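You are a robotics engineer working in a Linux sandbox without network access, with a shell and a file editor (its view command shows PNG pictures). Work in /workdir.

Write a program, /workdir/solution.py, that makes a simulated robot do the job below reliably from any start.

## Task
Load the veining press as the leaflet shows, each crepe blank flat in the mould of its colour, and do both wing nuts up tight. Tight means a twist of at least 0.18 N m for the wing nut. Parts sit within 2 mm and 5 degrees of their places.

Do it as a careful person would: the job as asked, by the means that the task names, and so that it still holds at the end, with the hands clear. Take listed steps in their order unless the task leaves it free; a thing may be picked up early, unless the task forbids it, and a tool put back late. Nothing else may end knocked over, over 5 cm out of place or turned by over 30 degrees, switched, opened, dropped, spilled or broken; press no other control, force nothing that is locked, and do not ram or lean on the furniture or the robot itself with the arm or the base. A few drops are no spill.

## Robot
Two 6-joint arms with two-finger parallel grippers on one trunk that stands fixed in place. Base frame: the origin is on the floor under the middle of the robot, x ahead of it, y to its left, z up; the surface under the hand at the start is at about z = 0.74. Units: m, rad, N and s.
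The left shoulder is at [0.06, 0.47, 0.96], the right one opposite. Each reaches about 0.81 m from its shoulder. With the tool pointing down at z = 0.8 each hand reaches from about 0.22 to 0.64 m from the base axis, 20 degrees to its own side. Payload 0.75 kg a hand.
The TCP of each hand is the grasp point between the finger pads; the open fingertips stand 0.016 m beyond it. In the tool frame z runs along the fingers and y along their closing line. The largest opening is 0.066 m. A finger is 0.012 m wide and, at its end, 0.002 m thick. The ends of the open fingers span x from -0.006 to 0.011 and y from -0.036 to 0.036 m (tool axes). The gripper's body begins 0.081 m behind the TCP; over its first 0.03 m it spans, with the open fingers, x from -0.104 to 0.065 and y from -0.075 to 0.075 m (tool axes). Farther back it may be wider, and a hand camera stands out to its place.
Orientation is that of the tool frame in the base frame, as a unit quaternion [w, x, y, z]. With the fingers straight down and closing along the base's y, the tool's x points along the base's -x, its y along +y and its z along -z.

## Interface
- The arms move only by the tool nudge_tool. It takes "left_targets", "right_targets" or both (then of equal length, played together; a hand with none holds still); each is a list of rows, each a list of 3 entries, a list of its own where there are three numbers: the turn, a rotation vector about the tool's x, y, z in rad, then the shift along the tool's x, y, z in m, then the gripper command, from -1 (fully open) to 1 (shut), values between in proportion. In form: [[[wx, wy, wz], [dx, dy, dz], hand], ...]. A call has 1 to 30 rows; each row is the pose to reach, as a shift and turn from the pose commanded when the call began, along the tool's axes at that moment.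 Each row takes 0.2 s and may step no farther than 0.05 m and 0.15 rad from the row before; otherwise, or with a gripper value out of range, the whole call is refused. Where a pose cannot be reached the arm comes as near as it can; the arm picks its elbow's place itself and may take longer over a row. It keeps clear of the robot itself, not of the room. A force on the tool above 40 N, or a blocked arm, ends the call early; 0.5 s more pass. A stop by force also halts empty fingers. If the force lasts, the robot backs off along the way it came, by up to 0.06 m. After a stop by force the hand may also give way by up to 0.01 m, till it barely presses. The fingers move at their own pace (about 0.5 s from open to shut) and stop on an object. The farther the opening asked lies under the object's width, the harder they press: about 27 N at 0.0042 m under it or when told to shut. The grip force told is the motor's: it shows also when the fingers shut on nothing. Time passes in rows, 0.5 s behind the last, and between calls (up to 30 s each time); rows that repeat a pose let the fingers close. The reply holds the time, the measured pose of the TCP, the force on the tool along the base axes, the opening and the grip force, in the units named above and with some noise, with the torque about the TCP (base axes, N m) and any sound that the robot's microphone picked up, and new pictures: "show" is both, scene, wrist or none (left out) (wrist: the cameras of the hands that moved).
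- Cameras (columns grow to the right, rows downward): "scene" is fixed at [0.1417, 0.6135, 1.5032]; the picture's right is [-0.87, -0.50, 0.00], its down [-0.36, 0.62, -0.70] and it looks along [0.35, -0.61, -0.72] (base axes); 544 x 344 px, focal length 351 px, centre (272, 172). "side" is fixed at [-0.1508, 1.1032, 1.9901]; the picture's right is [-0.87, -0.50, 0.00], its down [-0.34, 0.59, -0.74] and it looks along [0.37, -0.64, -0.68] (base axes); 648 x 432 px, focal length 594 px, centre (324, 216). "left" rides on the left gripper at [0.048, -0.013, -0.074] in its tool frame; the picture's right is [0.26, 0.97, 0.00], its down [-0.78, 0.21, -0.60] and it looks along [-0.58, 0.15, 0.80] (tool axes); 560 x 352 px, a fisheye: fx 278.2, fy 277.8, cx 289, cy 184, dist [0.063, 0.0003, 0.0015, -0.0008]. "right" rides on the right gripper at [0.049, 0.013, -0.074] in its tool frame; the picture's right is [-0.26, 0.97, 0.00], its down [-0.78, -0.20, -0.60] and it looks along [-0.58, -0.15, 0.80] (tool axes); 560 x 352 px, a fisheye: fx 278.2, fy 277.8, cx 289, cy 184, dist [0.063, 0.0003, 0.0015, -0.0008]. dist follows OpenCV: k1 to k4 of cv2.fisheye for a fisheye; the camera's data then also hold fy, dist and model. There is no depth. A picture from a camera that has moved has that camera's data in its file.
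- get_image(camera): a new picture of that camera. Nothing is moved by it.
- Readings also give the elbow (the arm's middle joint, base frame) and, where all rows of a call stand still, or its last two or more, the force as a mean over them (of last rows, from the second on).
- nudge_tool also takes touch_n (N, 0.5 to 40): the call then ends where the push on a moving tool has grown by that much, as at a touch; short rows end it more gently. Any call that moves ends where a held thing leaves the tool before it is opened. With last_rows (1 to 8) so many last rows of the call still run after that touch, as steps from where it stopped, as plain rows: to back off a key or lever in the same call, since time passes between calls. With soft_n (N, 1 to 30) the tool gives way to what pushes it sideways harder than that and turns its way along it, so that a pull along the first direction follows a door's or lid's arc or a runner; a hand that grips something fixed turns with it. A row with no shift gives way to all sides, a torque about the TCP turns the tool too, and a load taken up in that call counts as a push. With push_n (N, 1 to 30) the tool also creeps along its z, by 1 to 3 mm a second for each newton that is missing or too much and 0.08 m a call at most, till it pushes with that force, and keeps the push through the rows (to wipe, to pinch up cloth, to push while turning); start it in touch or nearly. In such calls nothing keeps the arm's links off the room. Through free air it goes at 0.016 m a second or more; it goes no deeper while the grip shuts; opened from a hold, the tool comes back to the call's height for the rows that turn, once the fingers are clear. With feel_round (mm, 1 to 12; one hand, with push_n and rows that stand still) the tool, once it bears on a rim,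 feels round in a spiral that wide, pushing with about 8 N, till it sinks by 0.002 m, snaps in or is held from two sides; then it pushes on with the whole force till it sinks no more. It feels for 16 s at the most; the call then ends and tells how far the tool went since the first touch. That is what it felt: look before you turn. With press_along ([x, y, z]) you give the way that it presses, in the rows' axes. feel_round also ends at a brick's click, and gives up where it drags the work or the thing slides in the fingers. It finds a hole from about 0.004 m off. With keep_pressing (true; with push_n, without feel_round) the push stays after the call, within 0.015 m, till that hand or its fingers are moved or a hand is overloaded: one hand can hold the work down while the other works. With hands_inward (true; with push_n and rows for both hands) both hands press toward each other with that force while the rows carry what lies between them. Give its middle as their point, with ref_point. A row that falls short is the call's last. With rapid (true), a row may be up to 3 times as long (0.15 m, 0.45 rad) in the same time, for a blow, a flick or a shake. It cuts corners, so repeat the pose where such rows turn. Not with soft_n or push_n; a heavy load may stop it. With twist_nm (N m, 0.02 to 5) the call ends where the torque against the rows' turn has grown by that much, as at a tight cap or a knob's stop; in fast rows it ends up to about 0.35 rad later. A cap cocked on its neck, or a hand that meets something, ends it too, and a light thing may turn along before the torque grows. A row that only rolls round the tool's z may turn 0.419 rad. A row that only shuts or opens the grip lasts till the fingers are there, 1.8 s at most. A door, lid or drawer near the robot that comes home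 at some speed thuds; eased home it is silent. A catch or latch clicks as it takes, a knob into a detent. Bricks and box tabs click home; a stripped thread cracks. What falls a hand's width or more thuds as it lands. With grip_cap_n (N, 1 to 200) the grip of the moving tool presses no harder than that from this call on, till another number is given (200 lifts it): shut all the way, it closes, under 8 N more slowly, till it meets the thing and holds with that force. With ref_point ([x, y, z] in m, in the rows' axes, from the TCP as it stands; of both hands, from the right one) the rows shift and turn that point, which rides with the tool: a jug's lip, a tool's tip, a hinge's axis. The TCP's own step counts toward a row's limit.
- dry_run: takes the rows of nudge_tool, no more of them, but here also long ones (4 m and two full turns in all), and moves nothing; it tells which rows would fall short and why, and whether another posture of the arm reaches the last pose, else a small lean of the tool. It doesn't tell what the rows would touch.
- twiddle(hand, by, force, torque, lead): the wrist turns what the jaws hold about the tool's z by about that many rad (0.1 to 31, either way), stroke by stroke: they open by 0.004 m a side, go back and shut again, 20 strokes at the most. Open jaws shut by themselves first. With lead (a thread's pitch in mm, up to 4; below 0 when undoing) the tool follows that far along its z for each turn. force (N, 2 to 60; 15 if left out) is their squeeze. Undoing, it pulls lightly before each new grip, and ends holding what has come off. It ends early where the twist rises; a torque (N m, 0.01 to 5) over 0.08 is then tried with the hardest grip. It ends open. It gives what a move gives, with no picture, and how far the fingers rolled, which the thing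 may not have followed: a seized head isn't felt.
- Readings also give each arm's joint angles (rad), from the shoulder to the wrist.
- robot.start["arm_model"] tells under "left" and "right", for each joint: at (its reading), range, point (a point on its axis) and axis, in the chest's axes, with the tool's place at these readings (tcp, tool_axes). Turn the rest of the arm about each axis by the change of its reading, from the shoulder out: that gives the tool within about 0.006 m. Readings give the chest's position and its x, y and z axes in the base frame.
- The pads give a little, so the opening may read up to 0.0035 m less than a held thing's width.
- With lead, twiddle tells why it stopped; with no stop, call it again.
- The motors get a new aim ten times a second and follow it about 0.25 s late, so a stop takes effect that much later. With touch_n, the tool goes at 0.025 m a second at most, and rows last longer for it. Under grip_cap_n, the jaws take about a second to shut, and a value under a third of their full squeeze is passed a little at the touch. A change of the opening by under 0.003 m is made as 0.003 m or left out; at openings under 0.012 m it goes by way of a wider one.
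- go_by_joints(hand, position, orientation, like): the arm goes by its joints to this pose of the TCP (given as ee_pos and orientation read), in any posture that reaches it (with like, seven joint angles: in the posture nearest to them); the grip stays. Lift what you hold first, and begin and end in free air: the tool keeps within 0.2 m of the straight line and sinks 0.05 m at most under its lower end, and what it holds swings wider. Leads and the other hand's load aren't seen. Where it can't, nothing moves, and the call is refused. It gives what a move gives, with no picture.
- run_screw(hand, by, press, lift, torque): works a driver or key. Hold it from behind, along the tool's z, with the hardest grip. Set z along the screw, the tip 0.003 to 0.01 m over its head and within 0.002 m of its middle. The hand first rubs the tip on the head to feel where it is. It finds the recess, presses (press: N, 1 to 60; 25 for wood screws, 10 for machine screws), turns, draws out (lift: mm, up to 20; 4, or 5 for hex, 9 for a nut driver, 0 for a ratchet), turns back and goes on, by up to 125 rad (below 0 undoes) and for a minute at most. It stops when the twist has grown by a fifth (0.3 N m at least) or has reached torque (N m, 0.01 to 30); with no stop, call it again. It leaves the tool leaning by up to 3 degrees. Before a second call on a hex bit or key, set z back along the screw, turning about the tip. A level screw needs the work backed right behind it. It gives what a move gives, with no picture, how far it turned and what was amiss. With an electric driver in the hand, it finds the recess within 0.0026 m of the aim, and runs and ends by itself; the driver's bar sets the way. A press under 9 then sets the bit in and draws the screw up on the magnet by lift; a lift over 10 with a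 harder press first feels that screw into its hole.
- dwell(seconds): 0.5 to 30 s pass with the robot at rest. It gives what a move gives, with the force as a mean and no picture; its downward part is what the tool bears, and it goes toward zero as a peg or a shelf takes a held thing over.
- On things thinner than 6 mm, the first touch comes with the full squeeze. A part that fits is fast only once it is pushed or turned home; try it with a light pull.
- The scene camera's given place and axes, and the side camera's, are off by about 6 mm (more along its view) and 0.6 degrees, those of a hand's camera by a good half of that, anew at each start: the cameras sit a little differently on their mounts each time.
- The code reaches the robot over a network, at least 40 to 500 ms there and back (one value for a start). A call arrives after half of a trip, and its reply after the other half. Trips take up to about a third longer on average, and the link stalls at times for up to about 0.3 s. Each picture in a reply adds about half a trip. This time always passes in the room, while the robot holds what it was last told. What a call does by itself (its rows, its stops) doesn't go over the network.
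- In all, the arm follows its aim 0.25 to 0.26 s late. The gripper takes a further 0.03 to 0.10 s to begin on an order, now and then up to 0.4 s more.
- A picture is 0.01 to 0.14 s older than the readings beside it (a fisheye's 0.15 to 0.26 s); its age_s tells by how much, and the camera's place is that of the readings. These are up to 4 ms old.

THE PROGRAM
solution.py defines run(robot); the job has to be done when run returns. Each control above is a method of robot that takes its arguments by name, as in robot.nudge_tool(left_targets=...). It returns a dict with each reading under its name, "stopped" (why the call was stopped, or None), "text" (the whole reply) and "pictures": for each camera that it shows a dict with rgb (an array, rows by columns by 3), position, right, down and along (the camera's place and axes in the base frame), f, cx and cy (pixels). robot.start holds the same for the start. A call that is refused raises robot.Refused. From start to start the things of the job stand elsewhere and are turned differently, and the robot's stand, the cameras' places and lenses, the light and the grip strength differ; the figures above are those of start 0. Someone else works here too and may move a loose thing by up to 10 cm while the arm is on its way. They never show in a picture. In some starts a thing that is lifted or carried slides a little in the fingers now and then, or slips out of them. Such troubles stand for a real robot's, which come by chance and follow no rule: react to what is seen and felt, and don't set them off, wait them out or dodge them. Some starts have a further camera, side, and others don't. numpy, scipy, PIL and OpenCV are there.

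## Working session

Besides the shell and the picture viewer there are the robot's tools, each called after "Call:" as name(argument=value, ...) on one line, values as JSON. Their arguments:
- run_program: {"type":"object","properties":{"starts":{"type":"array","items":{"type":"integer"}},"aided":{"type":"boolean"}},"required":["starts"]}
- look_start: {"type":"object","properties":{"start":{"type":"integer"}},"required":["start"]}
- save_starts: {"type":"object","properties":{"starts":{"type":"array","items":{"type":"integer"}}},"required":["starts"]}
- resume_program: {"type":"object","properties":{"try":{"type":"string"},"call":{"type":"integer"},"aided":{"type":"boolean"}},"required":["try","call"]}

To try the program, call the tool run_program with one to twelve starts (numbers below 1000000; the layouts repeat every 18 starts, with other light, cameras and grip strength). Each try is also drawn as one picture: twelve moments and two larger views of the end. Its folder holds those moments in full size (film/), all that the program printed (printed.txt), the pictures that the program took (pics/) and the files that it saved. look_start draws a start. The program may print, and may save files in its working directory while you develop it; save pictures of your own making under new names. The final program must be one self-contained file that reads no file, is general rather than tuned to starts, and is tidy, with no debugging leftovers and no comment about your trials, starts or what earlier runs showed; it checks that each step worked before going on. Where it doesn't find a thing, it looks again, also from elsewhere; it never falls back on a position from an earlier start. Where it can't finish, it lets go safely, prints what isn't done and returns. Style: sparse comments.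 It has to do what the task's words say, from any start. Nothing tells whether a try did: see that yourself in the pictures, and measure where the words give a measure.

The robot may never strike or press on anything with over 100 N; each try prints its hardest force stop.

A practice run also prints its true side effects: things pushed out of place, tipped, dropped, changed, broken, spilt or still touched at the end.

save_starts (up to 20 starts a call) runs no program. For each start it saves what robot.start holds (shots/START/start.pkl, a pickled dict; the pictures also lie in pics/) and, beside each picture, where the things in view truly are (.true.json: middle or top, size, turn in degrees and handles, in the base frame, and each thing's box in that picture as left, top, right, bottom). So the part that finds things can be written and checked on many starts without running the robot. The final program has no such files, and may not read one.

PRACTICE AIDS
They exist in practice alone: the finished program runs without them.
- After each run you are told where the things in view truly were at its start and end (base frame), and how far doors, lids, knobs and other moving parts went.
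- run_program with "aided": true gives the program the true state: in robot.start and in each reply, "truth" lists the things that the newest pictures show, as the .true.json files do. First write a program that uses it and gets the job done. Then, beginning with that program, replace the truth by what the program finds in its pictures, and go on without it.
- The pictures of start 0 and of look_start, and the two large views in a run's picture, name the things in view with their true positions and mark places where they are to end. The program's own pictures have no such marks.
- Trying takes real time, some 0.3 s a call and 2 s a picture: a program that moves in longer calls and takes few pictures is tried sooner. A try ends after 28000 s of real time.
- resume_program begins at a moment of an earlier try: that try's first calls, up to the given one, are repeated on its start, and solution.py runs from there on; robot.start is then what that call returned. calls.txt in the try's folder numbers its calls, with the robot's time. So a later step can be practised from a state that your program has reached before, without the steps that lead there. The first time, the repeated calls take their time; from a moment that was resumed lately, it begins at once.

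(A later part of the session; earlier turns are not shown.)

```bash
cd /workdir && wc -l src/*.py dev/dbg.py dev/setup.py && cat src/p1_base.py src/p2_arm.py
```

```text
  166 src/p1_base.py
  169 src/p2_arm.py
  393 src/p3_vision.py
  121 src/p4_nut.py
  201 src/p5_bench.py
  199 src/p6_handling.py
  110 src/p7_job.py
   32 dev/dbg.py
   40 dev/setup.py
 1431 total
"""Loads the veining press in the leaflet's order and does both wing nuts up tight."""
import itertools

import cv2
import numpy as np
from scipy.spatial.transform import Rotation

TABLE = 0.74
BOARD_TOP = TABLE + 0.018
X, Y, Z = np.eye(3)


class Trouble(Exception):
    """A step did not work."""


# ---------------------------------------------------------------- geometry

def turn(vector):
    vector = np.asarray(vector, float)
    angle = np.sqrt(vector @ vector)
    if angle < 1e-12:
        return np.eye(3)
    x, y, z = vector / angle
    k = np.array([[0, -z, y], [z, 0, -x], [-y, x, 0]])
    return np.eye(3) + np.sin(angle) * k + (1 - np.cos(angle)) * k @ k


def rotvec(matrix):
    return Rotation.from_matrix(matrix[:3, :3]).as_rotvec()


def frame(position=(0, 0, 0), axes=np.eye(3)):
    pose = np.eye(4)
    pose[:3, :3], pose[:3, 3] = axes, position
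    return pose


def flat(x, y, z, yaw):
    return frame((x, y, z), turn(yaw * Z))


def twist(vector):
    return frame(vector[:3], turn(vector[3:6]))


def inverse(pose):
    return frame(-pose[:3, 3] @ pose[:3, :3], pose[:3, :3].T)


def apply(pose, points):
    return np.asarray(points, float) @ pose[:3, :3].T + pose[:3, 3]


def shifted(pose, shift):
    return frame(pose[:3, 3] + shift, pose[:3, :3])


def turned(pose, vector, about):
    """The pose after a turn about a point, both given in the base frame."""
    r = turn(vector)
    return frame(about + r @ (pose[:3, 3] - about), r @ pose[:3, :3])


def blend(start, end, part):
    axes = start[:3, :3] @ turn(part * rotvec(inverse(start) @ end))
    return frame(start[:3, 3] + part * (end[:3, 3] - start[:3, 3]), axes)


def apart(a, b):
    """Distance and angle between two poses."""
    return np.linalg.norm(a[:3, 3] - b[:3, 3]), np.linalg.norm(rotvec(inverse(a) @ b))


def yaw_of(pose):
    return np.arctan2(pose[1, 0], pose[0, 0])


def tilt_of(pose):
    return np.arccos(np.clip(pose[2, 2], -1, 1))


def heading(angle):
    return np.array([np.cos(angle), np.sin(angle), 0])


def unit(vector):
    return vector / np.linalg.norm(vector, axis=-1, keepdims=True)


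def cheapest_first(options):
    return [option for _, option in sorted(options, key=lambda option: option[0])]


def wrap(angle, period=2 * np.pi):
    return (angle + period / 2) % period - period / 2


def pointing(yaw, pitch=0.0, slope=0.0):
    """Axes of a tool that points down with its camera looking along yaw.

    Pitch swings the fingertips forward about the closing line, slope swings them to the left.
    """
    return turn(yaw * Z) @ turn(slope * X) @ turn(-pitch * Y) @ np.diag([-1.0, 1, -1])


# ---------------------------------------------------------------- arm model

UPPER_ARM, FOREARM, HAND, KINK = 0.30585, 0.3, 0.19974, 0.19595
FINGERTIP, WIDEST, STRETCH = 0.016, 0.066, 0.597
LOWEST = np.array([-2.9, -1.7, 0.46, -2.9, 0.12, -2.98])
HIGHEST = np.array([2.9, 1.205, 2.9, 2.9, 2.13, 2.98])
SAG = np.array([0, 2.9, 2.2, 3.0, 3.0, 0]) * 1e-3
FRICTION = np.array([5.5, 1.5, 3.0, 4.5, 5.0, 6.0]) * 1e-3
FRICTION_PER_LOAD = np.array([0, 1.5, 1.2, 1.5, 1.5, 0]) * 1e-3
JOG_SCATTER = np.array([1.2, 1.5, 1.8, 1.2, 1.2, 1.2]) * 1e-3

# What is calibrated: joint zeros, the camera's seat, its lens, and the arm's mount.
JOINTS, CAMERA, LENS, MOUNT = slice(0, 6), slice(6, 12), slice(12, 15), slice(15, 21)
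ERROR_SPREAD = np.r_[0.002, 0.02, 0.02, 0.04, 0.04, 0.06, [0.004] * 3, [0.007] * 3,
                     2.5, 2.5, 0.005, 1e-6, 1e-6, 0.003, 0.01, 0.01, 1e-6]


def chain(shoulder, q):
    """Points on the joints' axes, the axes, and the pose of the TCP."""
    waist = turn(q[0] * Z)
    elbow = shoulder + UPPER_ARM * (waist @ turn((q[1] + KINK) * Y))[:, 2]
    forearm = waist @ turn((q[1] + q[2]) * Y)
    wrist = elbow + FOREARM * forearm[:, 2]
    rolled = forearm @ turn(q[3] * Z)
    tool = rolled @ turn(q[4] * Y) @ turn(q[5] * Z)
    points = np.array([shoulder, shoulder, elbow, wrist, wrist, wrist])
    axes = np.array([Z, waist[:, 1], waist[:, 1], forearm[:, 2], rolled[:, 1], tool[:, 2]])
    return points, axes, frame(wrist + HAND * tool[:, 2], tool)


def forward(shoulder, q):
    return chain(shoulder, q)[2]


def jacobian(shoulder, q, point):
    points, axes, _ = chain(shoulder, q)
    return np.vstack([np.cross(axes, point - points).T, axes.T])


def solve_joints(shoulder, pose):
    wrist = pose[:3, 3] - HAND * pose[:3, 2] - shoulder
    cosine = (wrist @ wrist - UPPER_ARM ** 2 - FOREARM ** 2) / (2 * UPPER_ARM * FOREARM)
    bend = np.arccos(np.clip(cosine, -1, 1))
    waist = np.arctan2(wrist[1], wrist[0])
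    lift = (np.arctan2(np.hypot(wrist[0], wrist[1]), wrist[2]) - KINK
            - np.arctan2(FOREARM * np.sin(bend), UPPER_ARM + FOREARM * np.cos(bend)))
    m = (turn(waist * Z) @ turn((lift + bend + KINK) * Y)).T @ pose[:3, :3]
    return np.array([waist, lift, bend + KINK, np.arctan2(m[1, 2], m[0, 2]),
                     np.arccos(np.clip(m[2, 2], -1, 1)), np.arctan2(m[2, 1], -m[2, 0])])


def gravity_load(shoulder, q):
    points, axes, tool = chain(shoulder, q)
    hand = points[3] + 0.09 * tool[:3, 2] - 0.015 * tool[:3, 0]
    load = np.zeros(6)
    for centre, mass, joints in ((points[1:3].mean(0), 0.8, 2), (points[2:4].mean(0), 0.7, 3), (hand, 0.9, 6)):
        load[:joints] += (axes * np.cross(centre - points, -9.81 * mass * Z)).sum(1)[:joints]
    return load


class Arm:
    """One arm, steered joint by joint so that sag, friction and joint offsets can be made up for."""

    def __init__(self, robot, side):
        self.robot, self.side = robot, side
        self.sign = 1 if side == "left" else -1
        self.shoulder = np.array([0.06, 0.47 * self.sign, 0.96])
        self.joint_signs = np.array([-1, 1, 1, -1, 1, -1]) if side == "left" else np.ones(6)
        self.errors = np.zeros(len(ERROR_SPREAD))
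        self.groups = []
        self.table_tones = None
        self.trim = np.zeros(6)
        self.width = WIDEST
        self.read(robot.start)
        self.goal, self.aim = self.q.copy(), self.q.copy()
        self.seat = inverse(self.pose) @ camera_of(robot.start["pictures"][side])
        self.view = None
        self.held, self.pinched = None, 0.0

    def read(self, reply):
        self.reply = reply
        w, x, y, z = reply[self.side + "_orientation"]
        told = frame(reply[self.side + "_ee_pos"], Rotation.from_quat([x, y, z, w]).as_matrix())
        q = np.delete(reply[self.side + "_joint angles"], 2) * self.joint_signs
        pose = forward(self.shoulder, q)
        weights = np.repeat([1 / 0.00006, 1 / 0.0006], 3)
        miss = np.r_[told[:3, 3] - pose[:3, 3], rotvec(told @ inverse(pose))] * weights
        j = jacobian(self.shoulder, q, pose[:3, 3]) * weights[:, None]
        self.q = q + np.linalg.solve(j.T @ j + np.eye(6) / 0.0004 ** 2, j.T @ miss)
        self.opening = reply[self.side + "_opening"]

    def mount(self, errors):
        foot = np.r_[self.shoulder[:2], TABLE]
        return frame(foot) @ twist(errors[MOUNT]) @ frame(-foot)

    def placed(self, q, errors=None):
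        """Where the tool truly is at these readings."""
        errors = self.errors if errors is None else errors
        return self.mount(errors) @ forward(self.shoulder, q + errors[JOINTS])

    @property
    def pose(self):
        return self.placed(self.q)

    @property
    def target(self):
        return self.placed(self.goal)

    def joints(self, pose):
        return solve_joints(self.shoulder, inverse(self.mount(self.errors)) @ pose) - self.errors[JOINTS]

    def reaches(self, pose, margin=0.0):
        q = self.joints(pose)
        return all(np.all((LOWEST + margin < v) & (v < HIGHEST - margin)) for v in (q, q + self.errors[JOINTS]))

    def resting(self, q):
        """The aim that holds the joints here with no load on their friction."""
        return q - SAG * gravity_load(self.shoulder, q) - self.trim

    def drag(self, q):
        return FRICTION + FRICTION_PER_LOAD * abs(gravity_load(self.shoulder, q))

    def send(self, aims, **options):
        """Plays joint aims as rows. Returns False if the robot ended a call early."""
        steps = []
        for aim in aims:
            last = steps[-1] if steps else self.aim
            distance, angle = apart(forward(self.shoulder, last), forward(self.shoulder, aim))
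            count = int(max(distance / 0.044, angle / 0.135)) + 1
            steps += [last + (aim - last) * (k + 1) / count for k in range(count)]
        for first in range(0, len(steps), 30):
            part = steps[first:first + 30]
            origin = inverse(forward(self.shoulder, self.aim))
            moves = [origin @ forward(self.shoulder, aim) for aim in part]
            if not self.call([(rotvec(m), m[:3, 3]) for m in moves], part[-1], **options):
                return False
        return True

    def call(self, moves, aim, **options):
        grip = float(np.clip(1 - 2 * self.width / WIDEST, -1, 1))
        rows = [[[float(v) for v in spin], [float(v) for v in shift], grip] for spin, shift in moves]
        self.read(self.robot.nudge_tool(**{self.side + "_targets": rows}, **options))
        self.aim = aim
        if self.reply["stopped"] or "out of reach" in self.reply["text"]:
            self.goal, self.aim = self.q.copy(), self.resting(self.q)
            return False
        return True

    def follow(self, path, ease=True, **options):
        """Runs through joint readings, each aim set ahead against the friction, and eases off at the end."""
        aims = []
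        for q in path:
            aims.append(self.resting(q) + self.drag(q) * np.clip((q - self.goal) / 3e-4, -1, 1))
            self.goal = q
        return self.send(aims + [self.resting(self.goal)] * ease, **options)

    def between(self, start, end):
        """Joint readings along a straight line."""
        distance, angle = apart(start, end)
        count = int(max(distance / 0.01, angle / 0.05)) + 1
        return [self.joints(blend(start, end, (k + 1) / count)) for k in range(count)]

    def run_through(self, path, step=0.04, **options):
        """Follows a path at so much a row, starting and ending gently."""
        path = np.array([self.goal] + list(path))
        poses = [forward(self.shoulder, q) for q in path]
        lengths = np.cumsum([0] + [max(d, a * 0.32) + 1e-7 for d, a in map(apart, poses, poses[1:])])
        for count in range(1, 400):
            speeds = np.minimum(step, np.minimum(0.012 * np.arange(1, count + 1), 0.003 * np.arange(count, 0, -1) ** 1.6))
            if speeds.sum() >= lengths[-1]:
                break
        marks = np.cumsum(speeds) * lengths[-1] / speeds.sum()
        return self.follow(np.array([np.interp(marks, lengths, joint) for joint in path.T]).T, **options)

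    def line(self, pose, step=0.04, **options):
        if not self.reaches(pose, -0.02):
            raise Trouble(f"the {self.side} arm does not reach")
        return self.run_through(self.between(self.target, pose), step, **options)

    def settle(self, pose, within=0.001, points=((0, 0, FINGERTIP),), tries=8, height=0.5):
        """Jogs the joints, the wrist's rather than the others, till some points of the tool are at their places."""
        gain, last, weights = np.array([1, 1.25, 1, 1, 1, 1]), np.zeros(6), np.array([1, 1, height])
        for left in range(tries, -1, -1):
            now = apply(self.pose, points)
            off, askew = (apply(pose, points) - now) * weights, rotvec(pose @ inverse(self.pose))
            if np.linalg.norm(off, axis=1).max() < within and np.linalg.norm(askew) < 0.02 or not left:
                break
            slopes = [jacobian(self.shoulder, self.q, point) for point in now]
            rows = np.vstack([j[:3] * weights[:, None] for j in slopes] + [0.03 * slopes[0][3:]])
            wanted, options = np.r_[off.ravel(), 0.03 * askew], []
            for chosen in itertools.product((0, 1), repeat=6):
                step = np.linalg.solve((rows * chosen).T @ (rows * chosen) + 1e-5 * np.eye(6), (rows * chosen).T @ wanted)
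                options.append((np.sum((rows @ step - wanted) ** 2) + np.sum((rows * chosen * JOG_SCATTER) ** 2), step))
            step = cheapest_first(options)[0]
            way = np.sign(step)
            gain, last = gain + 0.15 * (way * last > 0) - 0.1 * (way * last < 0), way
            goal = self.q + step
            if not self.send([self.resting(goal) + gain * way * self.drag(goal), self.resting(goal)]):
                break
            self.trim += 0.1 * abs(way) * np.clip(self.q - goal, -0.005, 0.005)
        self.goal = self.q.copy()
        return np.linalg.norm(off, axis=1).max()

    def grip(self, width, force=200):
        self.width, self.view = width, None
        return self.send([self.aim] * 2, grip_cap_n=force)

    def look(self):
        """A picture taken while the arm stood still."""
        for _ in range(4):
            before = self.pose
            self.send([self.aim], show="wrist")
            distance, angle = apart(before, self.pose)
            if distance < 0.0004 and angle < 0.0015:
                break
        self.view = View(self.reply["pictures"][self.side], self)
        return self.view

    def resync(self):
        """Makes the robot's commanded pose known again. Only for free air."""
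        aim = self.resting(self.q)
        pose = forward(self.shoulder, aim)
        x, y, z, w = Rotation.from_matrix(pose[:3, :3]).as_quat()
        like = np.insert(aim * self.joint_signs, 2, 0)
        self.read(self.robot.go_by_joints(hand=self.side, position=pose[:3, 3].tolist(),
                                          orientation=[float(v) for v in (w, x, y, z)], like=like.tolist()))
        self.goal, self.aim = self.q.copy(), aim
```

```bash
cd /workdir && cat src/p3_vision.py
```

```text
# ---------------------------------------------------------------- pictures

# Redness and yellowness beyond the table's, from log ratios of the channels: lowest and highest of each.
COLOURS = {
    "green": ((-1.0, -0.38), (-0.15, 0.7)),
    "pink": ((0.12, 0.6), (-0.75, -0.22)),
    "blue": ((-0.6, -0.2), (-0.8, -0.3)),
    "lime": ((-3.0, -0.7), (0.9, 6.0)),
    "magenta": ((0.8, 5.0), (-2.5, -0.45)),
    "orange": ((0.02, 0.17), (-0.12, 0.45)),
    "pale": ((-0.1, -0.022), (-0.17, 0.07)),
    "steel": ((-0.2, 0.05), (-0.55, -0.17)),
    "brass": ((-0.8, 0.2), (0.36, 6.0)),
}
SHINY = ("steel", "brass")


def sample(image, pixels):
    shape, row = pixels.shape[:-1], pixels.reshape(-1, 2).astype(np.float32)
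    grid = np.pad(row, ((0, -len(row) % 512), (0, 0))).reshape(-1, 512, 2)
    values = cv2.remap(image, grid[..., 0], grid[..., 1], cv2.INTER_LINEAR, borderMode=cv2.BORDER_CONSTANT)
    return values.reshape((-1,) + image.shape[2:])[:len(row)].reshape(shape + image.shape[2:])


def camera_of(picture):
    u, _, v = np.linalg.svd(np.array([picture["right"], picture["down"], picture["along"]], float).T)
    return frame(picture["position"], u @ v)


class View:
    """A picture from a hand camera. Its place follows the arm's calibration."""

    def __init__(self, picture, arm):
        self.arm = arm
        self.q = solve_joints(arm.shoulder, camera_of(picture) @ inverse(arm.seat))
        self.focal = np.array([picture["f"], picture.get("fy", picture["f"])])
        self.centre = np.array([picture["cx"], picture["cy"]], float)
        self.bend = np.array(picture["dist"], float)
        rgb = np.asarray(picture["rgb"], np.float32)
        logs = np.log(cv2.GaussianBlur(rgb, (0, 0), 1.0) + 4)
        tones = np.dstack([logs[..., 0] - logs[..., 1], logs[..., 1] - logs[..., 2], logs.max(2)])
        if arm.table_tones is None:
            wood = (tones[..., 2] > 4.2) & (tones[..., 0] > 0.04) & (tones[..., 1] > 0.15)
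            arm.table_tones = np.median(tones[wood], 0)
        self.tones = tones - arm.table_tones
        self.tones[..., 0] -= 0.3 * self.tones[..., 1]
        self.clear = self.not_fingers()
        self.glaring = rgb[..., :2].min(2) > 235
        red_green, green_blue, brightness = arm.table_tones
        white = np.exp(brightness - np.cumsum([0, red_green - 0.17, green_blue - 0.32]))
        self.image = cv2.GaussianBlur(rgb, (0, 0), 0.7) / white.astype(np.float32)
        self.tints = 2 * (self.image - self.image.mean(2, keepdims=True))

    def not_fingers(self):
        dark = (self.tones[..., 2] < -0.85).astype(np.uint8)
        _, labels = cv2.connectedComponents(dark)
        thick = cv2.erode((self.tones[..., 2] < -1.2).astype(np.uint8), np.ones((19, 19), np.uint8)) > 0
        fingers = np.isin(labels, np.unique(labels[thick])) & (dark > 0)
        clear = cv2.erode(1 - fingers.astype(np.float32), np.ones((7, 7), np.uint8))
        clear[:3], clear[-3:], clear[:, :3], clear[:, -3:] = 0, 0, 0, 0
        return clear

    def hand(self, errors=None):
        return self.arm.placed(self.q, errors)

    def place(self, errors=None):
        errors = self.arm.errors if errors is None else errors
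        return self.hand(errors) @ self.arm.seat @ twist(errors[CAMERA])

    def pixels(self, local, errors=None):
        """Where points, given in the camera's frame, lie in the picture."""
        lens = (self.arm.errors if errors is None else errors)[LENS]
        radius = np.maximum(np.hypot(local[..., 0], local[..., 1]), 1e-9)
        angle = np.minimum(np.arctan2(radius, local[..., 2]), 1.5)
        bent = angle * np.polyval(np.r_[self.bend[::-1], 1], angle ** 2)
        return self.centre + lens[:2] + self.focal * (1 + lens[2]) * local[..., :2] * (bent / radius)[..., None]

    def project(self, points):
        return self.pixels(apply(inverse(self.place()), points))

    def sight(self, pixel):
        """The direction in which a pixel looks."""
        lens = self.arm.errors[LENS]
        flat_offset = (pixel - self.centre - lens[:2]) / (self.focal * (1 + lens[2])) + 1e-9
        angle = bent = np.linalg.norm(flat_offset)
        for _ in range(6):
            angle = bent / np.polyval(np.r_[self.bend[::-1], 1], angle ** 2)
        return self.place()[:3, :3] @ np.r_[np.sin(angle) * flat_offset / bent, np.cos(angle)]

    def sees(self, points):
        return sample(self.clear, self.project(points)) > 0.99

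    def paint(self, points, clear):
        """Marks the part of the picture that some points span as in sight or as hidden."""
        hull = cv2.convexHull(np.round(self.project(points)).astype(np.int32))
        cv2.fillConvexPoly(self.clear, hull, clear)
        cv2.polylines(self.clear, [hull], True, clear, 9)

    def likeness(self, colour):
        """From 0 to 1 for each pixel."""
        result = np.clip((self.tones[..., 2] + 1.3) / 0.3, 0, 1)
        for channel, (low, high) in enumerate(COLOURS[colour]):
            value, blur = self.tones[..., channel], 0.1 * min(high - low, 1.5)
            result = result * np.clip(np.minimum(value - low, high - value) / (2 * blur) + 0.5, 0, 1)
        return result.astype(np.float32)

    def edges_near(self, edges, pose, reach, image):
        """Finds the picture's edge across each edge point: pixels, normals, and which were seen and found."""
        relative = inverse(self.place()) @ pose
        at = self.pixels(apply(relative, edges[:, :3]))
        along = unit(self.pixels(apply(relative, edges[:, :3] + 1e-4 * edges[:, 3:])) - at + 1e-9)
        across = along[:, ::-1] * [1, -1]
        steps = np.arange(-reach - 1, reach + 1.01, 0.5)
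        profile = sum(sample(image, (at + k * along)[:, None] + steps[:, None] * across[:, None]) for k in (-1, 0, 1))
        slope = np.linalg.norm(profile[:, 2:] - profile[:, :-2], axis=2) / 3
        steps, rows = steps[1:-1], np.arange(len(at))
        peak = np.pad((slope[:, 1:-1] >= slope[:, :-2]) & (slope[:, 1:-1] >= slope[:, 2:]), ((0, 0), (1, 1)))
        best = np.argmax((peak * slope * np.exp(-0.5 * (steps / reach) ** 2))[:, 1:-1], 1) + 1
        before, top, after = (slope[rows, best + k] for k in (-1, 0, 1))
        offset = steps[best] + 0.25 * np.clip((before - after) / np.minimum(before - 2 * top + after, -1e-6), -2, 2)
        found = at + offset[:, None] * across
        seen = (sample(self.clear, at) > 0.99) & (sample(self.clear, found) > 0.99)
        return found, across, seen, seen & peak[rows, best] & (top > 0.02)


# ---------------------------------------------------------------- shapes

STUD_SPACING, STUD_RADIUS, STUD_TIP, STUD_HEIGHT = 0.132, 0.0039, 0.0031, 0.096
BASE, PLATE, POCKET = 0.022, 0.014, 0.004
STUDS = np.array([[STUD_SPACING / 2, 0, 0], [-STUD_SPACING / 2, 0, 0]])


def rim(corners, z, step=0.003):
    """Points and tangents along a closed outline."""
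    parts = []
    for start, end in zip(corners, np.roll(corners, -1, 0)):
        count = max(int(np.linalg.norm(end - start) / step), 1)
        points = start + (end - start) * ((np.arange(count) + 0.5) / count)[:, None]
        parts.append(np.c_[points, np.full(count, z), np.tile(unit(end - start), (count, 1)), np.zeros(count)])
    return np.vstack(parts)


def rectangle(length, width):
    return np.array([[1, 1], [-1, 1], [-1, -1], [1, -1]]) * [length / 2, width / 2]


def circle(radius, x=0.0, count=24):
    angles = np.arange(count) * 2 * np.pi / count
    return np.c_[x + radius * np.cos(angles), radius * np.sin(angles)]


def lens(length, width):
    x = np.linspace(-1, 1, 15)[:-1]
    half = np.c_[x * length / 2, (1 - x ** 2) * width / 2]
    return np.vstack([half, -half])


class Shape:
    """A flat-topped thing. Its frame lies in the middle of its underside, with x along it."""

    def __init__(self, name, colour, outline, height, marks=(), period=np.pi):
        self.name, self.colour, self.outline, self.height, self.period = name, colour, outline, height, period
        self.length, self.width = np.ptp(outline, axis=0)
        self.rims = np.vstack([rim(corners, height) for corners in (outline, *marks)])
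        grid = np.mgrid[-1:1:25j, -1:1:9j].reshape(2, -1).T * [self.length / 2, self.width / 2] * 0.85
        inside = [cv2.pointPolygonTest((1e3 * outline).astype(np.float32), tuple(1.1e3 * p), False) > 0 for p in grid]
        self.face = np.c_[grid[inside], np.full(sum(inside), height)]
        self.hull = np.vstack([rim(outline, z, 0.01)[:, :3] for z in (0, height)])
        self.holes = np.array([np.r_[mark.mean(0), 0] for mark in marks])

    def edges(self, eye):
        return self.rims


class Studs:
    """The steel parts of the press's studs, from some height up."""
    name, colour, period = "studs", "steel", np.pi

    def __init__(self, start, feet=STUDS):
        self.feet = feet
        self.heights = np.arange(max(start + 0.002, 0.066), STUD_HEIGHT - 0.003, 0.0007)[:, None]

    def edges(self, eye):
        parts = []
        for stud in self.feet:
            sight = (eye - stud) * [1, 1, 0]
            angle = np.arccos(min(STUD_RADIUS / np.linalg.norm(sight), 1))
            for side in (1, -1):
                foot = stud + STUD_RADIUS * turn(side * angle * Z) @ unit(sight)
                parts.append(np.c_[foot + self.heights * Z, np.tile(Z, (len(self.heights), 1))])
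            top = rim(circle(STUD_TIP, stud[0], 32), STUD_HEIGHT)
            parts.append(top[unit(top[:, :2] - stud[:2]) @ unit(sight[:2]) < -0.4])
        return np.vstack(parts)


HOLES = [circle(0.0045, x) for x in STUDS[:, 0]]
LEAF_MOULD = Shape("leaf mould", "green", rectangle(0.16, 0.05), PLATE, HOLES)
PETAL_MOULD = Shape("petal mould", "pink", rectangle(0.16, 0.05), PLATE, HOLES)
COVER_MOULD = Shape("cover mould", "blue", rectangle(0.16, 0.05), PLATE, HOLES)
PRESSURE_PLATE = Shape("pressure plate", "orange", rectangle(0.176, 0.052), PLATE, HOLES)
LEAF_BLANK = Shape("leaf blank", "lime", lens(0.084, 0.03), 0.0018)
PETAL_BLANK = Shape("petal blank", "magenta", lens(0.084, 0.03), 0.0018)
WASHERS = [Shape("washer", "steel", circle(0.012, count=40), 0.003, [circle(0.0044)], period=0) for _ in STUDS]
BOARD = Shape("blank board", "pale", rectangle(0.21, 0.27), 0.018)
PRESS = Shape("press base", "orange", rectangle(0.198, 0.088), BASE - 0.0013)

# Stands and pegs on the blank board: x, y, length, width, top.
BOARD_FITTINGS = ([(x, y, size, size, 0.031) for x in (0.06, -0.06) for y, size in ((-0.1, 0.018), (-0.035, 0.007))]
                  + [(0, y, 0.062, 0.013, 0.026) for y in (0.035, 0.1)])
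PEGS = np.array([[0.06, -0.035, 0.021], [-0.06, -0.035, 0.021]])
RACK_PARTS = [(0, 0, 0.2, 0.31, 0.018), (0.03, 0, 0.008, 0.3, 0.026), (-0.03, 0, 0.008, 0.3, 0.026)]


# ---------------------------------------------------------------- finding and measuring

def least_squares(misses, start, spread, scale, rounds=3, prior=None):
    """Robust Gauss-Newton; spread tells how far each unknown may be from its prior."""
    x = np.array(start, float)
    prior = x.copy() if prior is None else prior
    for _ in range(rounds):
        miss = misses(x)
        slopes = np.stack([(misses(x + 1e-3 * step) - miss) / 1e-3 for step in np.diag(spread)], 1)
        weights = 1 / (scale ** 2 + miss ** 2) / 4
        normal = slopes.T @ (slopes * weights[:, None]) + np.eye(len(x))
        x -= spread * np.linalg.solve(normal, slopes.T @ (weights * miss) + (x - prior) / spread)
    return x


class Sighting:
    """The edges of one shape as found in one view."""

    def __init__(self, shape, pose, view, reach):
        self.shape, self.view = shape, view
        edges = shape.edges(apply(inverse(pose), view.place()[:3, 3]))
        found, across, seen, good = view.edges_near(edges, pose, reach, view.tints if isinstance(shape, Studs) else view.image)
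        self.points, self.found, self.across = edges[good, :3], found[good], across[good]
        self.seen, self.total = seen.sum(), len(edges)

    def misses(self, relative, errors=None):
        return ((self.view.pixels(apply(relative, self.points), errors) - self.found) * self.across).sum(1)


LEVEL = np.array([0.02, 0.02, 1e-5, 1e-5, 1e-5, 0.2])
NEARLY_LEVEL = np.array([0.02, 0.02, 0.002, 0.015, 0.015, 0.2])
FREE = np.array([0.02, 0.02, 0.02, 0.1, 0.1, 0.2])
TUMBLED = np.repeat([0.005, 0.2], 3)
IN_HAND = np.array([0.01, 0.005, 0.005, 0.05, 0.1, 0.05])
NEAR_BY = np.array([0.003, 0.003, 0.001, 0.003, 0.003, 0.03])


def fit(shape, pose, views, spread=LEVEL, reaches=(10, 6, 3, 2, 1.5)):
    """Moves the pose till the shape's edges lie on those in the views.

    Returns it with the share of the edges in sight that match, and the share in sight.
    """
    x = np.zeros(6)
    eyes = [inverse(view.place()) @ pose for view in views]
    for reach in reaches:
        sightings = [Sighting(shape, pose @ twist(x), view, reach) for view in views]

        def misses(change):
            return np.concatenate([s.misses(eye @ twist(change)) for s, eye in zip(sightings, eyes)])

        x = least_squares(misses, x, spread, 0.15 * reach, 2, np.zeros(6))
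    seen = sum(s.seen for s in sightings)
    return pose @ twist(x), (abs(misses(x)) < 0.8).sum() / max(seen, 10), seen / sum(s.total for s in sightings)


def like(pose, other, shape):
    """The same pose of a symmetric thing, turned to be nearest to another."""
    angle = yaw_of(inverse(pose) @ other)
    return pose @ flat(0, 0, 0, angle - wrap(angle, shape.period) if shape.period else angle)


def coloured(shape, pose, view):
    """How much of the shape's top has its colour, as far as it is in sight."""
    points = apply(pose, shape.face)
    seen = view.sees(points)
    return sample(view.likeness(shape.colour), view.project(points))[seen].sum() / max(seen.sum(), 10)


def held_pose(shape, view, seat):
    """Where a held thing is, also if it has slid or tipped between the pads; None if it isn't seen there."""
    best, middle = (0, None), np.array([0, 0, FINGERTIP - 0.005])
    if shape.colour in SHINY:
        gap = view.arm.opening / 2 - 0.003
        view.paint(apply(view.hand(), list(itertools.product((-0.025, 0.025), (-gap, gap), (0.005, 0.03)))), 1)
    slides = itertools.product((0, 0.003, 0.007), (0, 0.004, -0.004), (0, 1, -1, 2, -2, 4, -4))
    for down, along, tip in sorted(slides, key=lambda s: s[0] + abs(s[1]) + 0.002 * abs(s[2])):
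        guess = shifted(turned(seat, tip * 0.004 / shape.length * Y, middle), (along, 0, down))
        pose, matched, seen = fit(shape, view.hand() @ guess, [view], IN_HAND, (6, 3, 2, 1.5))
        if matched > best[0] and seen > 0.25 and (shape.colour in SHINY or coloured(shape, pose, view) > 0.5):
            best = matched, pose
            if matched > 0.87:
                break
    return best[1] if best[0] > 0.6 else None


def candidates(shape, view, near, radius, count=3):
    """Level poses within a radius of a point where the view shows a patch of the shape's size and colour."""
    cell = shape.length / 60 + 0.0004
    rim_width = max(0.008, 3 * cell)
    half = int((np.hypot(shape.length, shape.width) / 2 + rim_width) / cell) + 1
    steps = np.arange(-int(radius / cell) - half, int(radius / cell) + half + 1) * cell
    grid = np.dstack([*np.meshgrid(near[0] + steps, near[1] + steps), np.full((len(steps),) * 2, near[2])])
    pixels = view.project(grid + shape.height / 2 * Z)
    votes = (2 * sample(view.likeness(shape.colour), pixels) - 1) * (sample(view.clear, pixels) > 0.99)
    scores, yaws = [], np.arange(0, shape.period + 1e-6, np.pi / 40)
    for yaw in yaws:
        inside = np.zeros((2 * half + 1,) * 2, np.uint8)
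        corners = shape.outline @ turn(yaw * Z)[:2, :2].T / cell + half
        cv2.fillPoly(inside, [np.round(16 * corners).astype(np.int32)], 1, shift=4)
        around = (cv2.distanceTransform(1 - inside, cv2.DIST_L2, 3) <= rim_width / cell) - inside
        kernel = inside / inside.sum() - 0.6 * around / around.sum()
        scores.append(cv2.filter2D(votes.astype(np.float32), -1, kernel.astype(np.float32), borderType=cv2.BORDER_CONSTANT))
    best, which = np.max(scores, 0), np.argmax(scores, 0)
    best[(np.linalg.norm(grid - near, axis=2) > radius) | (best < cv2.dilate(best, np.ones((9, 9), np.uint8)))] = -1
    poses = []
    for _ in range(count):
        spot = np.unravel_index(np.argmax(best), best.shape)
        if best[spot] < 0.5:
            break
        poses.append(flat(*grid[spot], yaws[which[spot]]))
        best[np.linalg.norm(grid - grid[spot], axis=2) < 0.6 * shape.width] = -1
    return poses


def detect(shape, view, near, radius, spread=NEARLY_LEVEL):
    """Poses of the shape in one view, the most certain first."""
    results = []
    for guess in candidates(shape, view, near, radius):
        away = unit((guess[:3, 3] - view.place()[:3, 3]) * [1, 1, 0])
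        best = (0.5, None)
        for shift in (0 * away, away, -away, guess[:3, 0], -guess[:3, 0], guess[:3, 1], -guess[:3, 1]):
            pose, matched, seen = fit(shape, shifted(guess, 0.5 * max(shape.height, 0.004) * shift), [view], spread, (8, 5, 3, 2, 1.5))
            if matched > best[0] and seen > 0.4 and coloured(shape, pose, view) > 0.5:
                best = matched, pose
            if best[0] > 0.85:
                break
        if best[1] is not None:
            results.append((-best[0] - coloured(shape, best[1], view), best[1]))
    return cheapest_first(results)


def bundle(arm, groups, scale):
    """Fits the arm's errors to groups [pose, sightings] of level things at rest."""
    size = len(ERROR_SPREAD)

    def level(k, x):
        dx, dy, dyaw = x[size + 3 * k:size + 3 * k + 3]
        return groups[k][0] @ flat(dx, dy, 0, dyaw)

    def misses(x):
        eyes = {view: inverse(view.place(x[:size])) for view in {s.view for _, group in groups for s in group}}
        return np.concatenate([s.misses(eyes[s.view] @ level(k, x), x[:size])
                               for k, (_, group) in enumerate(groups) for s in group])

    spread = np.r_[ERROR_SPREAD, [0.05, 0.05, 0.3] * len(groups)]
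    start = np.r_[arm.errors, np.zeros(3 * len(groups))]
    x = least_squares(misses, start, spread, scale, 3, start * (spread < 1e-5))
    for k, pose in enumerate([level(k, x) for k in range(len(groups))]):
        groups[k][0] = pose
    arm.errors = x[:size]


def calibrate(arm, views, things):
    """Calibrates from views of things, given as (shape, rough pose). Returns their poses, or None if they don't agree."""
    groups = []
    for shape, pose in things:
        found = [(view, detect(shape, view, pose[:3, 3], 0.07, NEARLY_LEVEL if arm.groups else FREE)) for view in views]
        group = [Sighting(shape, like(poses[0], pose, shape), view, 1.5) for view, poses in found if poses]
        groups.append([pose, group])
    if len({s.view for _, group in groups for s in group}) < 0.5 * len(views):
        return None
    before = arm.errors, [pose for pose, _ in arm.groups]
    for scale in (20, 4, 1):
        bundle(arm, arm.groups + groups, scale)
    for reach in (4, 2):
        for (shape, _), group in zip(things, groups):
            parts = [shape, Studs(BASE)] if shape is PRESS else [shape]
            group[1] = [Sighting(part, group[0], view, reach) for part in parts for view in views]
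        bundle(arm, arm.groups + groups, 0.15 * reach)
    misses = np.concatenate([s.misses(inverse(s.view.place()) @ pose) for pose, group in groups for s in group])
    arm.typical = np.mean(abs(misses) < 0.8) * len(misses) / sum(s.seen for _, group in groups for s in group)
    if (abs(misses) < 0.8).sum() < 0.6 * sum(s.seen for _, group in groups for s in group):
        arm.errors = before[0]
        for group, pose in zip(arm.groups, before[1]):
            group[0] = pose
        return None
    arm.groups += groups
    return [pose for pose, _ in groups]
```

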